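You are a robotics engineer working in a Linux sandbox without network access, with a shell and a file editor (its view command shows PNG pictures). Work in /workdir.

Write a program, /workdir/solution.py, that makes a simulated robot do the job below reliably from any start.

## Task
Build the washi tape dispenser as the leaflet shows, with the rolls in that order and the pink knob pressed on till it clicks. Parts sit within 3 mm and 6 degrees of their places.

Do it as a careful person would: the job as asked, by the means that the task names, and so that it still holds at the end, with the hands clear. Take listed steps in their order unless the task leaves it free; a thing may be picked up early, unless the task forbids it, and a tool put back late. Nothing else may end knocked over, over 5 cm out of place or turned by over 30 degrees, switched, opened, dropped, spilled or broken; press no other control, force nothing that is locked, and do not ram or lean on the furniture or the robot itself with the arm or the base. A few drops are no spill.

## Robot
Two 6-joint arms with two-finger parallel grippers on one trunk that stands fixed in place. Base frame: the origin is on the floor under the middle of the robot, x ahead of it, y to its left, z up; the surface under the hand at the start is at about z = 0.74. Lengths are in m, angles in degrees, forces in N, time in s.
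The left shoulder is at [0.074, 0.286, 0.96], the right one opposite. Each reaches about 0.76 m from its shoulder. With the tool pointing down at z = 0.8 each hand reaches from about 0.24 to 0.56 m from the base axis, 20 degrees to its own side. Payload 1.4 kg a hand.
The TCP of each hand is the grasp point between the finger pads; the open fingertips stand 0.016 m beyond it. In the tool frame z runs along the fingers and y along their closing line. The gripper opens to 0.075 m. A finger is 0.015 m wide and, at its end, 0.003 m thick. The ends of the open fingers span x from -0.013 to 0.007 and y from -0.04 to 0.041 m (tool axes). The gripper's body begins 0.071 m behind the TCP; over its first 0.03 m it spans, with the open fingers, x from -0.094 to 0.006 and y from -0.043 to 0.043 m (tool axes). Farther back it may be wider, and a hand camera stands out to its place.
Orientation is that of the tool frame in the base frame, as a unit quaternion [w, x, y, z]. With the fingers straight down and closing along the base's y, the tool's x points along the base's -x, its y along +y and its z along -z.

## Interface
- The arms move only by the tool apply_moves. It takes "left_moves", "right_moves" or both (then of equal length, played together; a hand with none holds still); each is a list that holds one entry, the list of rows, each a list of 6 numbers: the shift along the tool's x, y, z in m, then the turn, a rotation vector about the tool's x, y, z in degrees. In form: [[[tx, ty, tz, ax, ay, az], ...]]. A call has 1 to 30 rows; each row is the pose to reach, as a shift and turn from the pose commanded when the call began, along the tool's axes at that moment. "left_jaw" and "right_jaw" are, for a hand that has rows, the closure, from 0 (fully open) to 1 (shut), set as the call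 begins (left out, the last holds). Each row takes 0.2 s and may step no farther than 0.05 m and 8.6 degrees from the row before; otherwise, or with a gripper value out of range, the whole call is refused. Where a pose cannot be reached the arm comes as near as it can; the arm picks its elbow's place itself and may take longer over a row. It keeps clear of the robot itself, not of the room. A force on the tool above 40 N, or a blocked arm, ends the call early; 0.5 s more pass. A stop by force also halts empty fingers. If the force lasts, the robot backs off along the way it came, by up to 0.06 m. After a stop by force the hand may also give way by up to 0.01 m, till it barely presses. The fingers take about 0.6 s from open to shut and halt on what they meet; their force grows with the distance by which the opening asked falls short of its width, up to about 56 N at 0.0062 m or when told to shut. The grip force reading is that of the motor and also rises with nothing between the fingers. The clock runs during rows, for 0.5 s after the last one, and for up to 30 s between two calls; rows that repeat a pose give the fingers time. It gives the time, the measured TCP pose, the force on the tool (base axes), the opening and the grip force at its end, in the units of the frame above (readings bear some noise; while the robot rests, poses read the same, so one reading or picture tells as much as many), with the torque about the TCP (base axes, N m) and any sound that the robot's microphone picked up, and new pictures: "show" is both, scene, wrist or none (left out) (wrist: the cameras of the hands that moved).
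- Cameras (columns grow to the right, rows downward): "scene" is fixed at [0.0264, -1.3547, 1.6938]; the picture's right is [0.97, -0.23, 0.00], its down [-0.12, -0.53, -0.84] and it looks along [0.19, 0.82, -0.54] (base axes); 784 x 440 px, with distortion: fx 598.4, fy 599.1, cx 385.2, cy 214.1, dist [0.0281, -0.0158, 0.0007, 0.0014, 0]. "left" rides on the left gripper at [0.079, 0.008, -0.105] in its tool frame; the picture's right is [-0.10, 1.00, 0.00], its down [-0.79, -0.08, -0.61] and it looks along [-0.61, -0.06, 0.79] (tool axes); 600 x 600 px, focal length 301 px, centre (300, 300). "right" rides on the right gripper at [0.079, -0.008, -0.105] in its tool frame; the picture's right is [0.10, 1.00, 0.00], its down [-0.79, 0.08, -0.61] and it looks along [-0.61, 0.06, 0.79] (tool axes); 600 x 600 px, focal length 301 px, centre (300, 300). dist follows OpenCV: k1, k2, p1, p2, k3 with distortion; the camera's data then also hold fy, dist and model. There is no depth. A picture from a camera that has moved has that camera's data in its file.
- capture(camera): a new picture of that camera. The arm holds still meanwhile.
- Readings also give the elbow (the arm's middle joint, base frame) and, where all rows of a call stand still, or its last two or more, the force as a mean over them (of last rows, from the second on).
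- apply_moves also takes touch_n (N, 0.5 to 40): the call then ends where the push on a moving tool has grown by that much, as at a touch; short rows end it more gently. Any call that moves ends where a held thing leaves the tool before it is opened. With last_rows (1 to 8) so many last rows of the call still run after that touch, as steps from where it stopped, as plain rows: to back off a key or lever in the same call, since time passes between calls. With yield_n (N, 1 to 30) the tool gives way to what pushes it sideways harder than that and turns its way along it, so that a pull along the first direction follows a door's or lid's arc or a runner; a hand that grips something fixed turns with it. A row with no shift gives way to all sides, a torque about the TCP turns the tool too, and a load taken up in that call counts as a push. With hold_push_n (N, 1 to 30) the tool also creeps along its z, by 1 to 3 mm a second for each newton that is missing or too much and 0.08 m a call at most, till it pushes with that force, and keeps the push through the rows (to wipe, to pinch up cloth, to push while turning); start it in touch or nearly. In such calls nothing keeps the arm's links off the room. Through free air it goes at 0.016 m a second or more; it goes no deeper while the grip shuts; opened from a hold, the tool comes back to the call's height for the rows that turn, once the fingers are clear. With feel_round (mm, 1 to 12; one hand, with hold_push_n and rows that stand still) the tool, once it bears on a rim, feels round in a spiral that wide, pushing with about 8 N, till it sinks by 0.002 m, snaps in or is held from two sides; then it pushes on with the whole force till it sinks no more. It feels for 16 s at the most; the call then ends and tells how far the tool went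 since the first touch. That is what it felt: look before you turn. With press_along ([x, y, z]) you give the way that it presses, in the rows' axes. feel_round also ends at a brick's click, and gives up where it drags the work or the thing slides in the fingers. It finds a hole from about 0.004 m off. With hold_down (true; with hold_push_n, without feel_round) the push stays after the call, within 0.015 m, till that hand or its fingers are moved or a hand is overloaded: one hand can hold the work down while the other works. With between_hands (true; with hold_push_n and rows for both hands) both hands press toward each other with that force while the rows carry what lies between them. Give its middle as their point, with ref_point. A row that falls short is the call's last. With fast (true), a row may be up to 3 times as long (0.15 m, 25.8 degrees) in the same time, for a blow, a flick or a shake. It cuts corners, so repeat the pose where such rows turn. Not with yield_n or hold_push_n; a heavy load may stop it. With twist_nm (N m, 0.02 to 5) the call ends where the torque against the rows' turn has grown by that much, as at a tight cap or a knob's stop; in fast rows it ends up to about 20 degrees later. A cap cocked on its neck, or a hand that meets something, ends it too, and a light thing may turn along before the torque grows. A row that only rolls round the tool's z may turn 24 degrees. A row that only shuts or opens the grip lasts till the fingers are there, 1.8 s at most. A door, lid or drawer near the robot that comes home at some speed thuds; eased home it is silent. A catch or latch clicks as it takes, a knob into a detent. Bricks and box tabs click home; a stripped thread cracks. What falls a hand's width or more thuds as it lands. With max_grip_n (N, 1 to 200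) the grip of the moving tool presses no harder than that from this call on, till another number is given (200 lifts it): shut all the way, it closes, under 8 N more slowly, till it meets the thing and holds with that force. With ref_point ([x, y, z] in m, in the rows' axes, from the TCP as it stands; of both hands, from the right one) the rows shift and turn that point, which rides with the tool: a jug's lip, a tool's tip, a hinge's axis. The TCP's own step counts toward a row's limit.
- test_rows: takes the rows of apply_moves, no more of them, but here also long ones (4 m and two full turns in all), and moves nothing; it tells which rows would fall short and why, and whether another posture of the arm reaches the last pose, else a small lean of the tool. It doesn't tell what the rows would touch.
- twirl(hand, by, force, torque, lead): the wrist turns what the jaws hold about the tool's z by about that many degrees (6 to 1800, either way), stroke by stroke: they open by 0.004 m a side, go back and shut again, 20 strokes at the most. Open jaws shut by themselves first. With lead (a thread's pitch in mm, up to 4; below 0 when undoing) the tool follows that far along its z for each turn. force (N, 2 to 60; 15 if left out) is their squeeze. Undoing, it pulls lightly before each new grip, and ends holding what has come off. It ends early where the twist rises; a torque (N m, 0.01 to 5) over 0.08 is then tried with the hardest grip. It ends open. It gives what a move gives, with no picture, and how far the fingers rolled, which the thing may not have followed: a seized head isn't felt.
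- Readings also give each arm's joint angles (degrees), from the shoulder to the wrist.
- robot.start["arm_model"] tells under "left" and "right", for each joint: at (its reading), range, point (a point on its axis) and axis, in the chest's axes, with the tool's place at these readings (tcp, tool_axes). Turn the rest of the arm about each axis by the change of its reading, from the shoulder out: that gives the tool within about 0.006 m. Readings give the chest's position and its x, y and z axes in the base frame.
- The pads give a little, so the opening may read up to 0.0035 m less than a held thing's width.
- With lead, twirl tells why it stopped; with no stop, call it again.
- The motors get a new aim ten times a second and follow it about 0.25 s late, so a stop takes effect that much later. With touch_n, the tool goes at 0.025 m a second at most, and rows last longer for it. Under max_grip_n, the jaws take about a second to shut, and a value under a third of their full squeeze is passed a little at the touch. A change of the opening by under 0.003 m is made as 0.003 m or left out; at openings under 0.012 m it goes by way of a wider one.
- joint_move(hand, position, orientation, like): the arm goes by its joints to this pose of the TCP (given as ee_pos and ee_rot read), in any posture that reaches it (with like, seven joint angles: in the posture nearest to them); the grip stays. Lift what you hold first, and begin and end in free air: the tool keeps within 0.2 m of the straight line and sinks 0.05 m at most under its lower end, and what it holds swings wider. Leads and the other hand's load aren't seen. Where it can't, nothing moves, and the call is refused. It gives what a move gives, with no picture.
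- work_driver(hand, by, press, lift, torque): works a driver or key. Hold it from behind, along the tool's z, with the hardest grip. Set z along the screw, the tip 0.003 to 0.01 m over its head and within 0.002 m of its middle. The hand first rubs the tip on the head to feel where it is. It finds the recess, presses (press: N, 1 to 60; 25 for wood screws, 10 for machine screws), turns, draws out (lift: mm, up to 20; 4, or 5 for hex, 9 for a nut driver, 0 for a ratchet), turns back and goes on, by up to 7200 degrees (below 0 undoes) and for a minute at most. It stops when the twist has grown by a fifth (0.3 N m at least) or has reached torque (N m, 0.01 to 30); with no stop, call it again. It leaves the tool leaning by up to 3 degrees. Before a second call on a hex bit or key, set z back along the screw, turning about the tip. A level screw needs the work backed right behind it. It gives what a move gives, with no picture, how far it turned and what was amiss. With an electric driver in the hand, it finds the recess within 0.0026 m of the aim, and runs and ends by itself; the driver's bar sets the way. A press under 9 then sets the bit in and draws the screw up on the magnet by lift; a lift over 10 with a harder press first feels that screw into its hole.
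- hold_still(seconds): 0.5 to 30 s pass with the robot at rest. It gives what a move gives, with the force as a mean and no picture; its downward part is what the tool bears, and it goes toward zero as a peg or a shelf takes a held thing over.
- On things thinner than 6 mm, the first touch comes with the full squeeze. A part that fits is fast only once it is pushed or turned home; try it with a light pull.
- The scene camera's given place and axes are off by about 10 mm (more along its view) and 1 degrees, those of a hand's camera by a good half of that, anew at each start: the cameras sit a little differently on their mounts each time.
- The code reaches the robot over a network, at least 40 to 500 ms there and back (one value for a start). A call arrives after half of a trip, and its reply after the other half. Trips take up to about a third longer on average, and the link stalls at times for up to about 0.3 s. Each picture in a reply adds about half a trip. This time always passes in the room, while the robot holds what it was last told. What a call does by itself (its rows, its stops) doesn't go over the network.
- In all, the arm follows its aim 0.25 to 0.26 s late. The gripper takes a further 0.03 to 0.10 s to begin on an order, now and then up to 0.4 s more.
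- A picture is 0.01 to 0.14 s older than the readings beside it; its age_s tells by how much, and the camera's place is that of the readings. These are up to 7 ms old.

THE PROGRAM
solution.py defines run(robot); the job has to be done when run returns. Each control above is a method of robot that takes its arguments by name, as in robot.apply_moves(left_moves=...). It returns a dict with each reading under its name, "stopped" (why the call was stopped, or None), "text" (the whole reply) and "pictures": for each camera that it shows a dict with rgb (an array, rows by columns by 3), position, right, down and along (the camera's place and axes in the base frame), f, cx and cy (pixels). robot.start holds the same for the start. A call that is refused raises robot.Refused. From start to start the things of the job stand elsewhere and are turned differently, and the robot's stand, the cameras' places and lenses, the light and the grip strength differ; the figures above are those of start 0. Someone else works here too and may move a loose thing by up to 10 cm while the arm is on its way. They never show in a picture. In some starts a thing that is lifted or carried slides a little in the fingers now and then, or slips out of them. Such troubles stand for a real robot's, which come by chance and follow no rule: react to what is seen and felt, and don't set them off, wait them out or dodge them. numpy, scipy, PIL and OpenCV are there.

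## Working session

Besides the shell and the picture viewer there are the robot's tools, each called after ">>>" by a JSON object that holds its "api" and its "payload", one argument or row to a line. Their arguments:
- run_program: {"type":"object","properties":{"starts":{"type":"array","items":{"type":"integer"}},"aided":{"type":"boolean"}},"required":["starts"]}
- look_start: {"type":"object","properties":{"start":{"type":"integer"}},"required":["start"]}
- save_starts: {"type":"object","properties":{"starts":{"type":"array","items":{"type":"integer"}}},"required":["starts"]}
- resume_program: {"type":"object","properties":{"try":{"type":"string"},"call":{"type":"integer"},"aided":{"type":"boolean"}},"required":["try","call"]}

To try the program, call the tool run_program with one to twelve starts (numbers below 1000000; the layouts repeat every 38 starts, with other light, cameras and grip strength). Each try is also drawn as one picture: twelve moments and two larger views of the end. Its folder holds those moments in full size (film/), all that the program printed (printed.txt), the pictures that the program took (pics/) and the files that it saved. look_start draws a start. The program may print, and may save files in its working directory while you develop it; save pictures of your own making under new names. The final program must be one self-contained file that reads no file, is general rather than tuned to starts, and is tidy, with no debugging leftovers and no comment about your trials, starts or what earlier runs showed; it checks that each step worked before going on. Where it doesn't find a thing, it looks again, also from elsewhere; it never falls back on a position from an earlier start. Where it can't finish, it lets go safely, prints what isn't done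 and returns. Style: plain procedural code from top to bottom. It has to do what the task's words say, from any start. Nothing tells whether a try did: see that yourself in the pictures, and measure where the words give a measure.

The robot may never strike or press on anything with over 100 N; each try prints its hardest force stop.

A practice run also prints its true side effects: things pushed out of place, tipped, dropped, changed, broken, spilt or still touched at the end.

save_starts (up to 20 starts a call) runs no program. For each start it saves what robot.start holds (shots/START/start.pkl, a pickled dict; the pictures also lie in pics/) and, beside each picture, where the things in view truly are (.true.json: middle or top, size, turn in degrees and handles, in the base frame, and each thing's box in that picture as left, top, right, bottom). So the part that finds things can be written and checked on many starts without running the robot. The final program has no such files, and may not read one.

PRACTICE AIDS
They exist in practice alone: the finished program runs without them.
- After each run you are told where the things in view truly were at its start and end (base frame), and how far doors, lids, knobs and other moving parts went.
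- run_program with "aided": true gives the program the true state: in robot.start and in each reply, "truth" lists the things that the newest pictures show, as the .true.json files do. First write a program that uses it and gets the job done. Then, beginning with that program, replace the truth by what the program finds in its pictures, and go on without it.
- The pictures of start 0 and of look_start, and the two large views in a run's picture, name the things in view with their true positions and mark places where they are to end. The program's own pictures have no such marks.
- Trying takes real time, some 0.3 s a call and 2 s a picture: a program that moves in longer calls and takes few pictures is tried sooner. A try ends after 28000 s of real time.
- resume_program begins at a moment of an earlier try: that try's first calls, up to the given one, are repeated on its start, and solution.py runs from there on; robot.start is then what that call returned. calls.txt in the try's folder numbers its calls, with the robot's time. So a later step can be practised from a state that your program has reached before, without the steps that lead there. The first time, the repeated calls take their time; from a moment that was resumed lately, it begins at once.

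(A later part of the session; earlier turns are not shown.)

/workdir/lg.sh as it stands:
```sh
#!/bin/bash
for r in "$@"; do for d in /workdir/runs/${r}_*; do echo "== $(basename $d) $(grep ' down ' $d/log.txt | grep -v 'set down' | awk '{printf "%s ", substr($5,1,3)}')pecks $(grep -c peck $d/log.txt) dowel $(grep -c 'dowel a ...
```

>>> {"api": "run_program", "payload": {
  "starts": [310,311,327,328,312,333,349,294,295,296,298,299]
}}

```text
start 310: the program ran to its end; ended at 1200 s after 492 calls; force stops 0; side effects: none; picture: runs/055_start310/film.png
truly, at the start (base frame, m): dispenser cheek middle [0.29, 0.15, 0.773], turned -90.0 degrees; dispenser cheek middle [0.29, -0.19, 0.773], turned -90.0 degrees; patterned roll middle [0.463, -0.35, 0.753], turned -159.0 degrees; patterned roll middle [0.496, 0.136, 0.753], turned -124.0 degrees; patterned roll middle [0.354, -0.262, 0.753], turned -111.0 degrees; patterned roll middle [0.502, 0.322, 0.753], turned -45.0 degrees; patterned roll middle [0.523, -0.154, 0.753], turned -111.0 degrees; patterned roll middle [0.241, 0.214, 0.753], turned -170.0 degrees; dowel middle [0.263, -0.019, 0.767], turned 0.0 degrees; tear bar middle [0.192, 0.006, 0.747], turned -91.0 degrees; end knob middle [0.235, -0.181, 0.755], turned -90.0 degrees; taping board middle [0.38, -0.02, 0.751], turned -90.0 degrees; dispenser base middle [0.426, -0.02, 0.76], turned -90.0 degrees
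truly, at the end (base frame, m): dispenser cheek middle [0.44, 0.053, 0.777], turned -90.0 degrees; dispenser cheek middle [0.44, -0.093, 0.777], turned -90.0 degrees; patterned roll middle [0.44, 0.032, 0.784], turned -1.0 degrees; patterned roll middle [0.44, 0.011, 0.784], turned -1.0 degrees; patterned roll middle [0.441, -0.01, 0.784], turned -2.0 degrees; patterned roll middle [0.441, -0.03, 0.784], turned 0.0 degrees; patterned roll middle [0.441, -0.052, 0.784], turned -180.0 degrees; patterned roll middle [0.44, -0.072, 0.784], turned 0.0 degrees; dowel middle [0.439, -0.017, 0.783], turned 0.0 degrees; tear bar middle [0.192, 0.006, 0.747], turned -91.0 degrees; end knob middle [0.439, -0.108, 0.783], turned 0.0 degrees
Stopped, as the bar does not get to its place. Not in place: bar

start 311: the program ran to its end; ended at 843 s after 411 calls; force stops 0; side effects: none; picture: runs/055_start311/film.png
truly, at the start (base frame, m): dispenser cheek middle [0.39, 0.1, 0.773], turned -90.0 degrees; dispenser cheek middle [0.39, -0.24, 0.773], turned -90.0 degrees; patterned roll middle [0.372, -0.403, 0.753], turned -40.0 degrees; patterned roll middle [0.442, 0.281, 0.753], turned 93.0 degrees; patterned roll middle [0.559, -0.408, 0.753], turned -22.0 degrees; patterned roll middle [0.567, 0.089, 0.753], turned 48.0 degrees; patterned roll middle [0.638, -0.24, 0.753], turned -29.0 degrees; patterned roll middle [0.573, 0.164, 0.753], turned 177.0 degrees; dowel middle [0.363, -0.069, 0.767], turned 0.0 degrees; tear bar middle [0.281, -0.192, 0.748], turned -109.0 degrees; end knob middle [0.57, -0.239, 0.755], turned 57.0 degrees; taping board middle [0.48, -0.07, 0.751], turned -90.0 degrees; dispenser base middle [0.526, -0.07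, 0.76], turned -90.0 degrees
truly, at the end (base frame, m): dispenser cheek middle [0.54, 0.003, 0.777], turned -90.0 degrees; dispenser cheek middle [0.54, -0.143, 0.777], turned -90.0 degrees; patterned roll middle [0.54, -0.018, 0.785], turned 0.0 degrees; patterned roll middle [0.541, -0.039, 0.784], turned 179.0 degrees; patterned roll middle [0.54, -0.059, 0.784], turned -2.0 degrees; patterned roll middle [0.541, -0.081, 0.784], turned 179.0 degrees; patterned roll middle [0.54, -0.102, 0.784], turned 0.0 degrees; patterned roll middle [0.54, -0.123, 0.784], turned 0.0 degrees; dowel middle [0.541, -0.065, 0.784], turned -180.0 degrees; tear bar middle [0.493, -0.07, 0.766], turned -90.0 degrees; end knob middle [0.541, -0.157, 0.784], turned 0.0 degrees

start 327: the program ran to its end; ended at 930 s after 454 calls; force stops 0; side effects: none; picture: runs/055_start327/film.png
truly, at the start (base frame, m): dispenser cheek middle [0.49, 0.25, 0.773], turned -90.0 degrees; dispenser cheek middle [0.49, -0.09, 0.773], turned -90.0 degrees; patterned roll middle [0.561, -0.187, 0.753], turned -62.0 degrees; patterned roll middle [0.565, 0.446, 0.753], turned -137.0 degrees; patterned roll middle [0.619, -0.27, 0.753], turned 7.0 degrees; patterned roll middle [0.72, 0.106, 0.753], turned 118.0 degrees; patterned roll middle [0.433, -0.166, 0.753], turned 33.0 degrees; patterned roll middle [0.736, 0.304, 0.753], turned 133.0 degrees; dowel middle [0.463, 0.081, 0.767], turned 0.0 degrees; tear bar middle [0.52, 0.158, 0.762], turned 103.0 degrees; end knob middle [0.468, -0.234, 0.755], turned -42.0 degrees
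truly, at the end (base frame, m): dispenser cheek middle [0.642, 0.152, 0.777], turned -90.0 degrees; dispenser cheek middle [0.641, 0.007, 0.777], turned -90.0 degrees; patterned roll middle [0.642, 0.132, 0.784], turned 178.0 degrees; patterned roll middle [0.641, 0.112, 0.784], turned 179.0 degrees; patterned roll middle [0.642, 0.09, 0.784], turned 177.0 degrees; patterned roll middle [0.642, 0.069, 0.785], turned 178.0 degrees; patterned roll middle [0.641, 0.048, 0.785], turned -1.0 degrees; patterned roll middle [0.642, 0.027, 0.784], turned -180.0 degrees; dowel middle [0.642, 0.083, 0.783], turned -1.0 degrees; tear bar middle [0.595, 0.08, 0.766], turned 89.0 degrees; end knob middle [0.641, -0.008, 0.783], turned 179.0 degrees

start 328: the program ran to its end; ended at 962 s after 432 calls; force stops 0; side effects: none; picture: runs/055_start328/film.png
truly, at the start (base frame, m): dispenser cheek middle [0.44, 0.3, 0.773], turned -90.0 degrees; dispenser cheek middle [0.44, -0.04, 0.773], turned -90.0 degrees; patterned roll middle [0.687, -0.037, 0.753], turned 107.0 degrees; patterned roll middle [0.452, 0.45, 0.753], turned 133.0 degrees; patterned roll middle [0.514, -0.2, 0.753], turned -86.0 degrees; patterned roll middle [0.656, 0.407, 0.753], turned 46.0 degrees; patterned roll middle [0.664, -0.136, 0.753], turned 128.0 degrees; patterned roll middle [0.69, 0.33, 0.753], turned -97.0 degrees; dowel middle [0.413, 0.131, 0.767], turned 0.0 degrees; tear bar middle [0.456, 0.08, 0.762], turned 88.0 degrees; end knob middle [0.377, -0.095, 0.755], turned -178.0 degrees
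truly, at the end (base frame, m): dispenser cheek middle [0.591, 0.203, 0.777], turned -90.0 degrees; dispenser cheek middle [0.591, 0.057, 0.777], turned -90.0 degrees; patterned roll middle [0.591, 0.183, 0.784], turned -1.0 degrees; patterned roll middle [0.591, 0.161, 0.784], turned 179.0 degrees; patterned roll middle [0.59, 0.14, 0.784], turned 178.0 degrees; patterned roll middle [0.592, 0.12, 0.784], turned 180.0 degrees; patterned roll middle [0.59, 0.098, 0.784], turned -2.0 degrees; patterned roll middle [0.591, 0.077, 0.784], turned 0.0 degrees; dowel middle [0.59, 0.133, 0.783], turned 0.0 degrees; tear bar middle [0.543, 0.13, 0.766], turned 90.0 degrees; end knob middle [0.59, 0.042, 0.783], turned 0.0 degrees

start 312: the program ran to its end; ended at 827 s after 392 calls; force stops 0; side effects: none; picture: runs/055_start312/film.png
truly, at the start (base frame, m): dispenser cheek middle [0.44, 0.3, 0.773], turned -90.0 degrees; dispenser cheek middle [0.44, -0.04, 0.773], turned -90.0 degrees; patterned roll middle [0.64, -0.158, 0.753], turned -16.0 degrees; patterned roll middle [0.623, 0.338, 0.753], turned 71.0 degrees; patterned roll middle [0.507, -0.195, 0.753], turned 72.0 degrees; patterned roll middle [0.391, 0.392, 0.753], turned -125.0 degrees; patterned roll middle [0.41, -0.185, 0.753], turned 59.0 degrees; patterned roll middle [0.468, 0.485, 0.753], turned 57.0 degrees; dowel middle [0.413, 0.131, 0.767], turned 0.0 degrees; tear bar middle [0.475, 0.13, 0.762], turned -90.0 degrees; end knob middle [0.465, -0.002, 0.755], turned -133.0 degrees
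truly, at the end (base frame, m): dispenser cheek middle [0.591, 0.203, 0.777], turned -90.0 degrees; dispenser cheek middle [0.591, 0.057, 0.777], turned -90.0 degrees; patterned roll middle [0.59, 0.183, 0.784], turned 179.0 degrees; patterned roll middle [0.591, 0.162, 0.784], turned -1.0 degrees; patterned roll middle [0.59, 0.141, 0.784], turned 179.0 degrees; patterned roll middle [0.591, 0.12, 0.784], turned -1.0 degrees; patterned roll middle [0.591, 0.098, 0.784], turned 180.0 degrees; patterned roll middle [0.591, 0.077, 0.784], turned 0.0 degrees; dowel middle [0.591, 0.133, 0.784], turned 0.0 degrees; tear bar middle [0.543, 0.13, 0.766], turned -90.0 degrees; end knob middle [0.591, 0.042, 0.784], turned 180.0 degrees

start 333: the program ran to its end; ended at 1077 s after 499 calls; force stops 0; side effects: none; picture: runs/055_start333/film.png
truly, at the start (base frame, m): dispenser cheek middle [0.49, 0.15, 0.773], turned -90.0 degrees; dispenser cheek middle [0.49, -0.19, 0.773], turned -90.0 degrees; patterned roll middle [0.412, -0.317, 0.753], turned 129.0 degrees; patterned roll middle [0.466, 0.27, 0.753], turned 161.0 degrees; patterned roll middle [0.564, -0.228, 0.753], turned -139.0 degrees; patterned roll middle [0.735, 0.254, 0.753], turned -8.0 degrees; patterned roll middle [0.525, 0.075, 0.753], turned -116.0 degrees; patterned roll middle [0.616, 0.283, 0.753], turned 131.0 degrees; dowel middle [0.463, -0.019, 0.767], turned 0.0 degrees; tear bar middle [0.737, 0.083, 0.762], turned -71.0 degrees; end knob middle [0.547, -0.374, 0.755], turned 162.0 degrees; taping board middle [0.58, -0.02, 0.751], turned -90.0 degrees
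truly, at the end (base frame, m): dispenser cheek middle [0.641, 0.053, 0.777], turned -90.0 degrees; dispenser cheek middle [0.641, -0.093, 0.777], turned -90.0 degrees; patterned roll middle [0.64, 0.033, 0.784], turned -1.0 degrees; patterned roll middle [0.641, 0.011, 0.785], turned 178.0 degrees; patterned roll middle [0.641, -0.01, 0.784], turned -2.0 degrees; patterned roll middle [0.64, -0.03, 0.784], turned -1.0 degrees; patterned roll middle [0.641, -0.052, 0.784], turned 179.0 degrees; patterned roll middle [0.641, -0.073, 0.785], turned -179.0 degrees; dowel middle [0.641, -0.016, 0.784], turned -1.0 degrees; tear bar middle [0.594, -0.02, 0.766], turned 90.0 degrees; end knob middle [0.64, -0.108, 0.783], turned 179.0 degrees

start 349: the program ran to its end; ended at 938 s after 442 calls; force stops 0; side effects: none; picture: runs/055_start349/film.png
truly, at the start (base frame, m): dispenser cheek middle [0.39, 0.1, 0.773], turned -90.0 degrees; dispenser cheek middle [0.39, -0.24, 0.773], turned -90.0 degrees; patterned roll middle [0.372, -0.403, 0.753], turned -40.0 degrees; patterned roll middle [0.442, 0.281, 0.753], turned 93.0 degrees; patterned roll middle [0.559, -0.408, 0.753], turned -22.0 degrees; patterned roll middle [0.567, 0.089, 0.753], turned 48.0 degrees; patterned roll middle [0.638, -0.24, 0.753], turned -29.0 degrees; patterned roll middle [0.573, 0.164, 0.753], turned 177.0 degrees; dowel middle [0.363, -0.069, 0.767], turned 0.0 degrees; tear bar middle [0.281, -0.192, 0.748], turned -109.0 degrees; end knob middle [0.57, -0.239, 0.755], turned 57.0 degrees; taping board middle [0.48, -0.07, 0.751], turned -90.0 degrees; dispenser base middle [0.526, -0.07, 0.76], turned -90.0 degrees
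truly, at the end (base frame, m): dispenser cheek middle [0.541, 0.003, 0.777], turned -90.0 degrees; dispenser cheek middle [0.54, -0.143, 0.777], turned -90.0 degrees; patterned roll middle [0.539, -0.018, 0.784], turned 179.0 degrees; patterned roll middle [0.54, -0.039, 0.784], turned 178.0 degrees; patterned roll middle [0.54, -0.059, 0.784], turned 178.0 degrees; patterned roll middle [0.541, -0.081, 0.784], turned 179.0 degrees; patterned roll middle [0.54, -0.102, 0.785], turned 0.0 degrees; patterned roll middle [0.539, -0.122, 0.784], turned 0.0 degrees; dowel middle [0.54, -0.066, 0.784], turned 0.0 degrees; tear bar middle [0.493, -0.07, 0.766], turned -90.0 degrees; end knob middle [0.539, -0.157, 0.783], turned 0.0 degrees

start 294: the program ran to its end; ended at 1016 s after 481 calls; force stops 0; side effects: none; picture: runs/055_start294/film.png
truly, at the start (base frame, m): dispenser cheek middle [0.29, 0.25, 0.773], turned -90.0 degrees; dispenser cheek middle [0.29, -0.09, 0.773], turned -90.0 degrees; patterned roll middle [0.52, -0.176, 0.753], turned -147.0 degrees; patterned roll middle [0.436, 0.42, 0.753], turned -173.0 degrees; patterned roll middle [0.321, -0.21, 0.753], turned -150.0 degrees; patterned roll middle [0.322, 0.336, 0.753], turned 13.0 degrees; patterned roll middle [0.317, 0.101, 0.753], turned -175.0 degrees; patterned roll middle [0.338, 0.431, 0.753], turned -27.0 degrees; dowel middle [0.263, 0.081, 0.767], turned 0.0 degrees; tear bar middle [0.217, -0.186, 0.762], turned 65.0 degrees; end knob middle [0.221, -0.067, 0.755], turned 75.0 degrees; taping board middle [0.38, 0.08, 0.751], turned -90.0 degrees; dispenser base middle [0.426, 0.08, 0.76], turned -90.0 degrees; tape dispenser leaflet middle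 [0.698, 0.026, 0.873], turned -90.0 degrees
truly, at the end (base frame, m): dispenser cheek middle [0.443, 0.152, 0.777], turned -91.0 degrees; dispenser cheek middle [0.442, 0.007, 0.777], turned -91.0 degrees; patterned roll middle [0.442, 0.132, 0.784], turned 178.0 degrees; patterned roll middle [0.441, 0.111, 0.784], turned -1.0 degrees; patterned roll middle [0.441, 0.09, 0.784], turned -2.0 degrees; patterned roll middle [0.441, 0.069, 0.784], turned -1.0 degrees; patterned roll middle [0.441, 0.049, 0.784], turned -1.0 degrees; patterned roll middle [0.442, 0.027, 0.784], turned 178.0 degrees; dowel middle [0.443, 0.083, 0.783], turned -1.0 degrees; tear bar middle [0.395, 0.08, 0.766], turned 89.0 degrees; end knob middle [0.442, -0.009, 0.783], turned 179.0 degrees

start 295: the program ran to its end; ended at 842 s after 409 calls; force stops 0; side effects: none; picture: runs/055_start295/film.png
truly, at the start (base frame, m): dispenser cheek middle [0.49, 0.15, 0.773], turned -90.0 degrees; dispenser cheek middle [0.49, -0.19, 0.773], turned -90.0 degrees; patterned roll middle [0.412, -0.317, 0.753], turned 129.0 degrees; patterned roll middle [0.466, 0.27, 0.753], turned 161.0 degrees; patterned roll middle [0.564, -0.228, 0.753], turned -139.0 degrees; patterned roll middle [0.735, 0.254, 0.753], turned -8.0 degrees; patterned roll middle [0.525, 0.075, 0.753], turned -116.0 degrees; patterned roll middle [0.616, 0.283, 0.753], turned 131.0 degrees; dowel middle [0.463, -0.019, 0.767], turned 0.0 degrees; tear bar middle [0.737, 0.083, 0.762], turned -71.0 degrees; end knob middle [0.547, -0.374, 0.755], turned 162.0 degrees; taping board middle [0.58, -0.02, 0.751], turned -90.0 degrees
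truly, at the end (base frame, m): dispenser cheek middle [0.641, 0.053, 0.777], turned -89.0 degrees; dispenser cheek middle [0.642, -0.093, 0.777], turned -90.0 degrees; patterned roll middle [0.64, 0.033, 0.784], turned -1.0 degrees; patterned roll middle [0.642, 0.011, 0.784], turned 179.0 degrees; patterned roll middle [0.642, -0.009, 0.784], turned -180.0 degrees; patterned roll middle [0.642, -0.03, 0.784], turned 0.0 degrees; patterned roll middle [0.643, -0.051, 0.784], turned 180.0 degrees; patterned roll middle [0.642, -0.072, 0.784], turned -179.0 degrees; dowel middle [0.642, -0.016, 0.784], turned 1.0 degrees; tear bar middle [0.595, -0.021, 0.766], turned 91.0 degrees; end knob middle [0.644, -0.107, 0.784], turned -179.0 degrees

start 296: the program ran to its end; ended at 941 s after 410 calls; force stops 0; side effects: none; picture: runs/055_start296/film.png
truly, at the start (base frame, m): dispenser cheek middle [0.34, 0.25, 0.773], turned -90.0 degrees; dispenser cheek middle [0.34, -0.09, 0.773], turned -90.0 degrees; patterned roll middle [0.329, -0.049, 0.753], turned 90.0 degrees; patterned roll middle [0.393, 0.435, 0.753], turned -89.0 degrees; patterned roll middle [0.418, -0.235, 0.753], turned -107.0 degrees; patterned roll middle [0.254, 0.119, 0.751], turned 167.0 degrees; patterned roll middle [0.273, -0.259, 0.753], turned -67.0 degrees; patterned roll middle [0.502, 0.439, 0.753], turned 4.0 degrees; dowel middle [0.313, 0.081, 0.767], turned 0.0 degrees; tear bar middle [0.578, 0.014, 0.762], turned -89.0 degrees; end knob middle [0.548, -0.103, 0.755], turned 23.0 degrees; taping board middle [0.43, 0.08, 0.751], turned -90.0 degrees; dispenser base middle [0.476, 0.08, 0.76], turned -90.0 degrees
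truly, at the end (base frame, m): dispenser cheek middle [0.491, 0.152, 0.777], turned -90.0 degrees; dispenser cheek middle [0.491, 0.006, 0.777], turned -90.0 degrees; patterned roll middle [0.491, 0.132, 0.784], turned 0.0 degrees; patterned roll middle [0.49, 0.111, 0.784], turned 179.0 degrees; patterned roll middle [0.491, 0.09, 0.784], turned -2.0 degrees; patterned roll middle [0.49, 0.07, 0.784], turned 0.0 degrees; patterned roll middle [0.491, 0.048, 0.784], turned -2.0 degrees; patterned roll middle [0.49, 0.027, 0.784], turned 0.0 degrees; dowel middle [0.492, 0.083, 0.784], turned 0.0 degrees; tear bar middle [0.444, 0.08, 0.766], turned 90.0 degrees; end knob middle [0.492, -0.009, 0.783], turned 0.0 degrees

start 298: the program ran to its end; ended at 937 s after 415 calls; force stops 0; side effects: none; picture: runs/055_start298/film.png
truly, at the start (base frame, m): dispenser cheek middle [0.34, 0.15, 0.773], turned -90.0 degrees; dispenser cheek middle [0.34, -0.19, 0.773], turned -90.0 degrees; patterned roll middle [0.297, -0.377, 0.753], turned 163.0 degrees; patterned roll middle [0.272, 0.239, 0.753], turned -8.0 degrees; patterned roll middle [0.439, -0.22, 0.753], turned -160.0 degrees; patterned roll middle [0.566, 0.29, 0.753], turned -86.0 degrees; patterned roll middle [0.3, -0.261, 0.753], turned 136.0 degrees; patterned roll middle [0.569, 0.02, 0.753], turned 7.0 degrees; dowel middle [0.313, -0.019, 0.767], turned 0.0 degrees; tear bar middle [0.491, 0.108, 0.762], turned -11.0 degrees; end knob middle [0.587, -0.274, 0.755], turned 127.0 degrees; taping board middle [0.43, -0.02, 0.751], turned -90.0 degrees; dispenser base middle [0.476, -0.02, 0.76], turned -90.0 degrees
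truly, at the end (base frame, m): dispenser cheek middle [0.491, 0.052, 0.777], turned -90.0 degrees; dispenser cheek middle [0.491, -0.094, 0.777], turned -90.0 degrees; patterned roll middle [0.49, 0.032, 0.784], turned -1.0 degrees; patterned roll middle [0.49, 0.011, 0.784], turned 178.0 degrees; patterned roll middle [0.491, -0.01, 0.784], turned -2.0 degrees; patterned roll middle [0.491, -0.032, 0.784], turned -1.0 degrees; patterned roll middle [0.491, -0.053, 0.784], turned -180.0 degrees; patterned roll middle [0.491, -0.073, 0.784], turned 0.0 degrees; dowel middle [0.491, -0.018, 0.784], turned 0.0 degrees; tear bar middle [0.444, -0.02, 0.766], turned -90.0 degrees; end knob middle [0.49, -0.109, 0.783], turned 0.0 degrees

start 299: the program ran to its end; ended at 835 s after 373 calls; force stops 0; side effects: none; picture: runs/055_start299/film.png
truly, at the start (base frame, m): dispenser cheek middle [0.39, 0.25, 0.773], turned -90.0 degrees; dispenser cheek middle [0.39, -0.09, 0.773], turned -90.0 degrees; patterned roll middle [0.622, 0.011, 0.753], turned -89.0 degrees; patterned roll middle [0.585, 0.426, 0.753], turned -130.0 degrees; patterned roll middle [0.381, -0.209, 0.753], turned -158.0 degrees; patterned roll middle [0.487, 0.373, 0.753], turned 98.0 degrees; patterned roll middle [0.577, -0.097, 0.753], turned -2.0 degrees; patterned roll middle [0.491, 0.442, 0.753], turned 96.0 degrees; dowel middle [0.363, 0.081, 0.767], turned 0.0 degrees; tear bar middle [0.394, 0.327, 0.762], turned 56.0 degrees; end knob middle [0.451, -0.095, 0.755], turned 107.0 degrees; taping board middle [0.48, 0.08, 0.751], turned -90.0 degrees; dispenser base middle [0.526, 0.08, 0.76], turned -90.0 degrees
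truly, at the end (base frame, m): dispenser cheek middle [0.541, 0.152, 0.777], turned -90.0 degrees; dispenser cheek middle [0.541, 0.006, 0.777], turned -90.0 degrees; patterned roll middle [0.541, 0.132, 0.784], turned -1.0 degrees; patterned roll middle [0.54, 0.111, 0.784], turned 178.0 degrees; patterned roll middle [0.542, 0.09, 0.784], turned 0.0 degrees; patterned roll middle [0.54, 0.069, 0.784], turned -1.0 degrees; patterned roll middle [0.542, 0.048, 0.784], turned 179.0 degrees; patterned roll middle [0.54, 0.028, 0.784], turned 180.0 degrees; dowel middle [0.542, 0.083, 0.784], turned -180.0 degrees; tear bar middle [0.494, 0.079, 0.766], turned -90.0 degrees; end knob middle [0.542, -0.009, 0.784], turned 0.0 degrees
```

```bash
cd /workdir; ls; wc -l src/*.py solution.py; cat build.py; ./lg.sh 055 | head -80
```

```text
__pycache__
ba.py
build.py
cal.py
crop.py
dev.py
e.py
ed.py
exp
fing.py
fing2.py
geo2.py
geo3.py
geo4.py
kin.py
layouts.pkl
lg.sh
lib.py
mont.py
mv.py
o0.txt
o1.txt
off.py
old
parts.py
pics
resume.py
runs
sh_dowel.py
shots
show.py
solution.py
src
src_052
src_053
src_before_clamp
src_with_clamp
st_dowel.py
start0
t1.py
t2.py
t3.py
t4.py
t5.py
t6.py
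t_bar.py
t_dowel.py
t_dowel2.py
t_dowel3.py
t_dowel4.py
t_dowel5.py
t_dowel6.py
t_dowel7.py
t_dpre.py
t_ridge.py
t_ridge2.py
t_survey.py
v
vis.py
   117 src/a_math.py
   137 src/b_shapes.py
   120 src/c_parts.py
   289 src/d_world.py
   252 src/e_vision.py
   233 src/f_survey.py
   163 src/g_plan.py
   582 src/h_hands.py
    39 src/z_debug.py
  1937 solution.py
  3869 total
import sys,glob
parts=sorted(glob.glob('/workdir/src/[a-y]_*.py'))+['/workdir/src/z_debug.py']
s=''.join(open(p).read() for p in parts)
open('/workdir/lib.py','w').write(s)
if len(sys.argv)>1: s+='\n\n'+open(sys.argv[1]).read()
else: s+='\n\n_run = run\ndef run(robot):\n    _run(Counting(robot))\n'
open('/workdir/solution.py','w').write(s)
== 055_start294 lef lef rig red ora yel gre blu pur bar pecks 1 dowel 7
[81] FAILED the arm fell short
[229] FAILED the green slipped out of the fingers
[278] FAILED the blue slipped out of the fingers
[407] TEXT right ['right hand out of reach, approached as far as the arm can: row 3 (row 3: joint 6 at its end
[408] FAILED out of reach
== 055_start295 lef rig red ora yel gre blu pur bar pecks 1 dowel 9
[362] TEXT left ['heard: snap', 'stopped in row 8 (left hand): the arm was blocked; the commanded pose is now 
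[363] TEXT right ['heard: snap', 'stopped in row 8 (left hand): the arm was blocked; the commanded pose is now
== 055_start296 lef rig rig red ora yel gre blu pur bar pecks 1 dowel 7
[112] FAILED the red is not where it was
[225] TEXT right ["right hand out of reach, approached as far as the arm can: row 4 (row 4: the arm would meet
[226] FAILED out of reach
== 055_start298 lef rig red ora yel gre blu pur bar pecks 1 dowel 7
[215] FAILED the blue slipped out of the fingers
[276] FAILED the purple slipped out of the fingers
== 055_start299 lef rig red ora yel gre blu pur bar pecks 1 dowel 8
== 055_start310 lef lef rig red ora yel gre blu pur pecks 1 dowel 7
[342] FAILED the bar is out of reach
[354] FAILED the bar is out of reach
[363] FAILED the bar is out of reach
[372] FAILED the bar is out of reach
[381] FAILED the bar is out of reach
[390] FAILED the bar is out of reach
[399] FAILED the bar is out of reach
[408] FAILED the bar is out of reach
Stopped, as the bar does not get to its place. Not in place: bar
== 055_start311 lef rig red ora yel gre blu pur bar pecks 1 dowel 10
[181] FAILED the green slipped out of the fingers
[359] TEXT left ['heard: snap', 'stopped in row 7 (left hand): the arm was blocked; the commanded pose is now 
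[360] TEXT right ['heard: snap', 'stopped in row 7 (left hand): the arm was blocked; the commanded pose is now
== 055_start312 lef rig red ora yel gre blu pur bar pecks 1 dowel 8
[136] FAILED the orange slipped out of the fingers
== 055_start327 lef rig red ora yel gre blu pur bar pecks 2 dowel 8
[75] FAILED the left cheek slipped out of the fingers
[424] TEXT left ['heard: snap', 'stopped in row 8 (left hand): the arm was blocked; the commanded pose is now 
[425] TEXT right ['heard: snap', 'stopped in row 8 (left hand): the arm was blocked; the commanded pose is now
== 055_start328 lef lef rig red ora yel gre blu pur bar pecks 1 dowel 7
[177] FAILED the yellow slipped out of the fingers
== 055_start333 lef rig red ora yel gre blu pur bar bar bar bar bar bar pecks 1 dowel 11
[158] FAILED the yellow is not where it was
[379] TEXT left ['heard: snap', 'stopped in row 8 (left hand): the arm was blocked; the commanded pose is now 
[380] TEXT right ['heard: snap', 'stopped in row 8 (left hand): the arm was blocked; the commanded pose is now
[451] FAILED out of reach
== 055_start349 lef rig red ora yel gre blu pur bar pecks 1 dowel 9
[59] FAILED the left cheek is not where it was
[269] FAILED the purple is not where it was
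```

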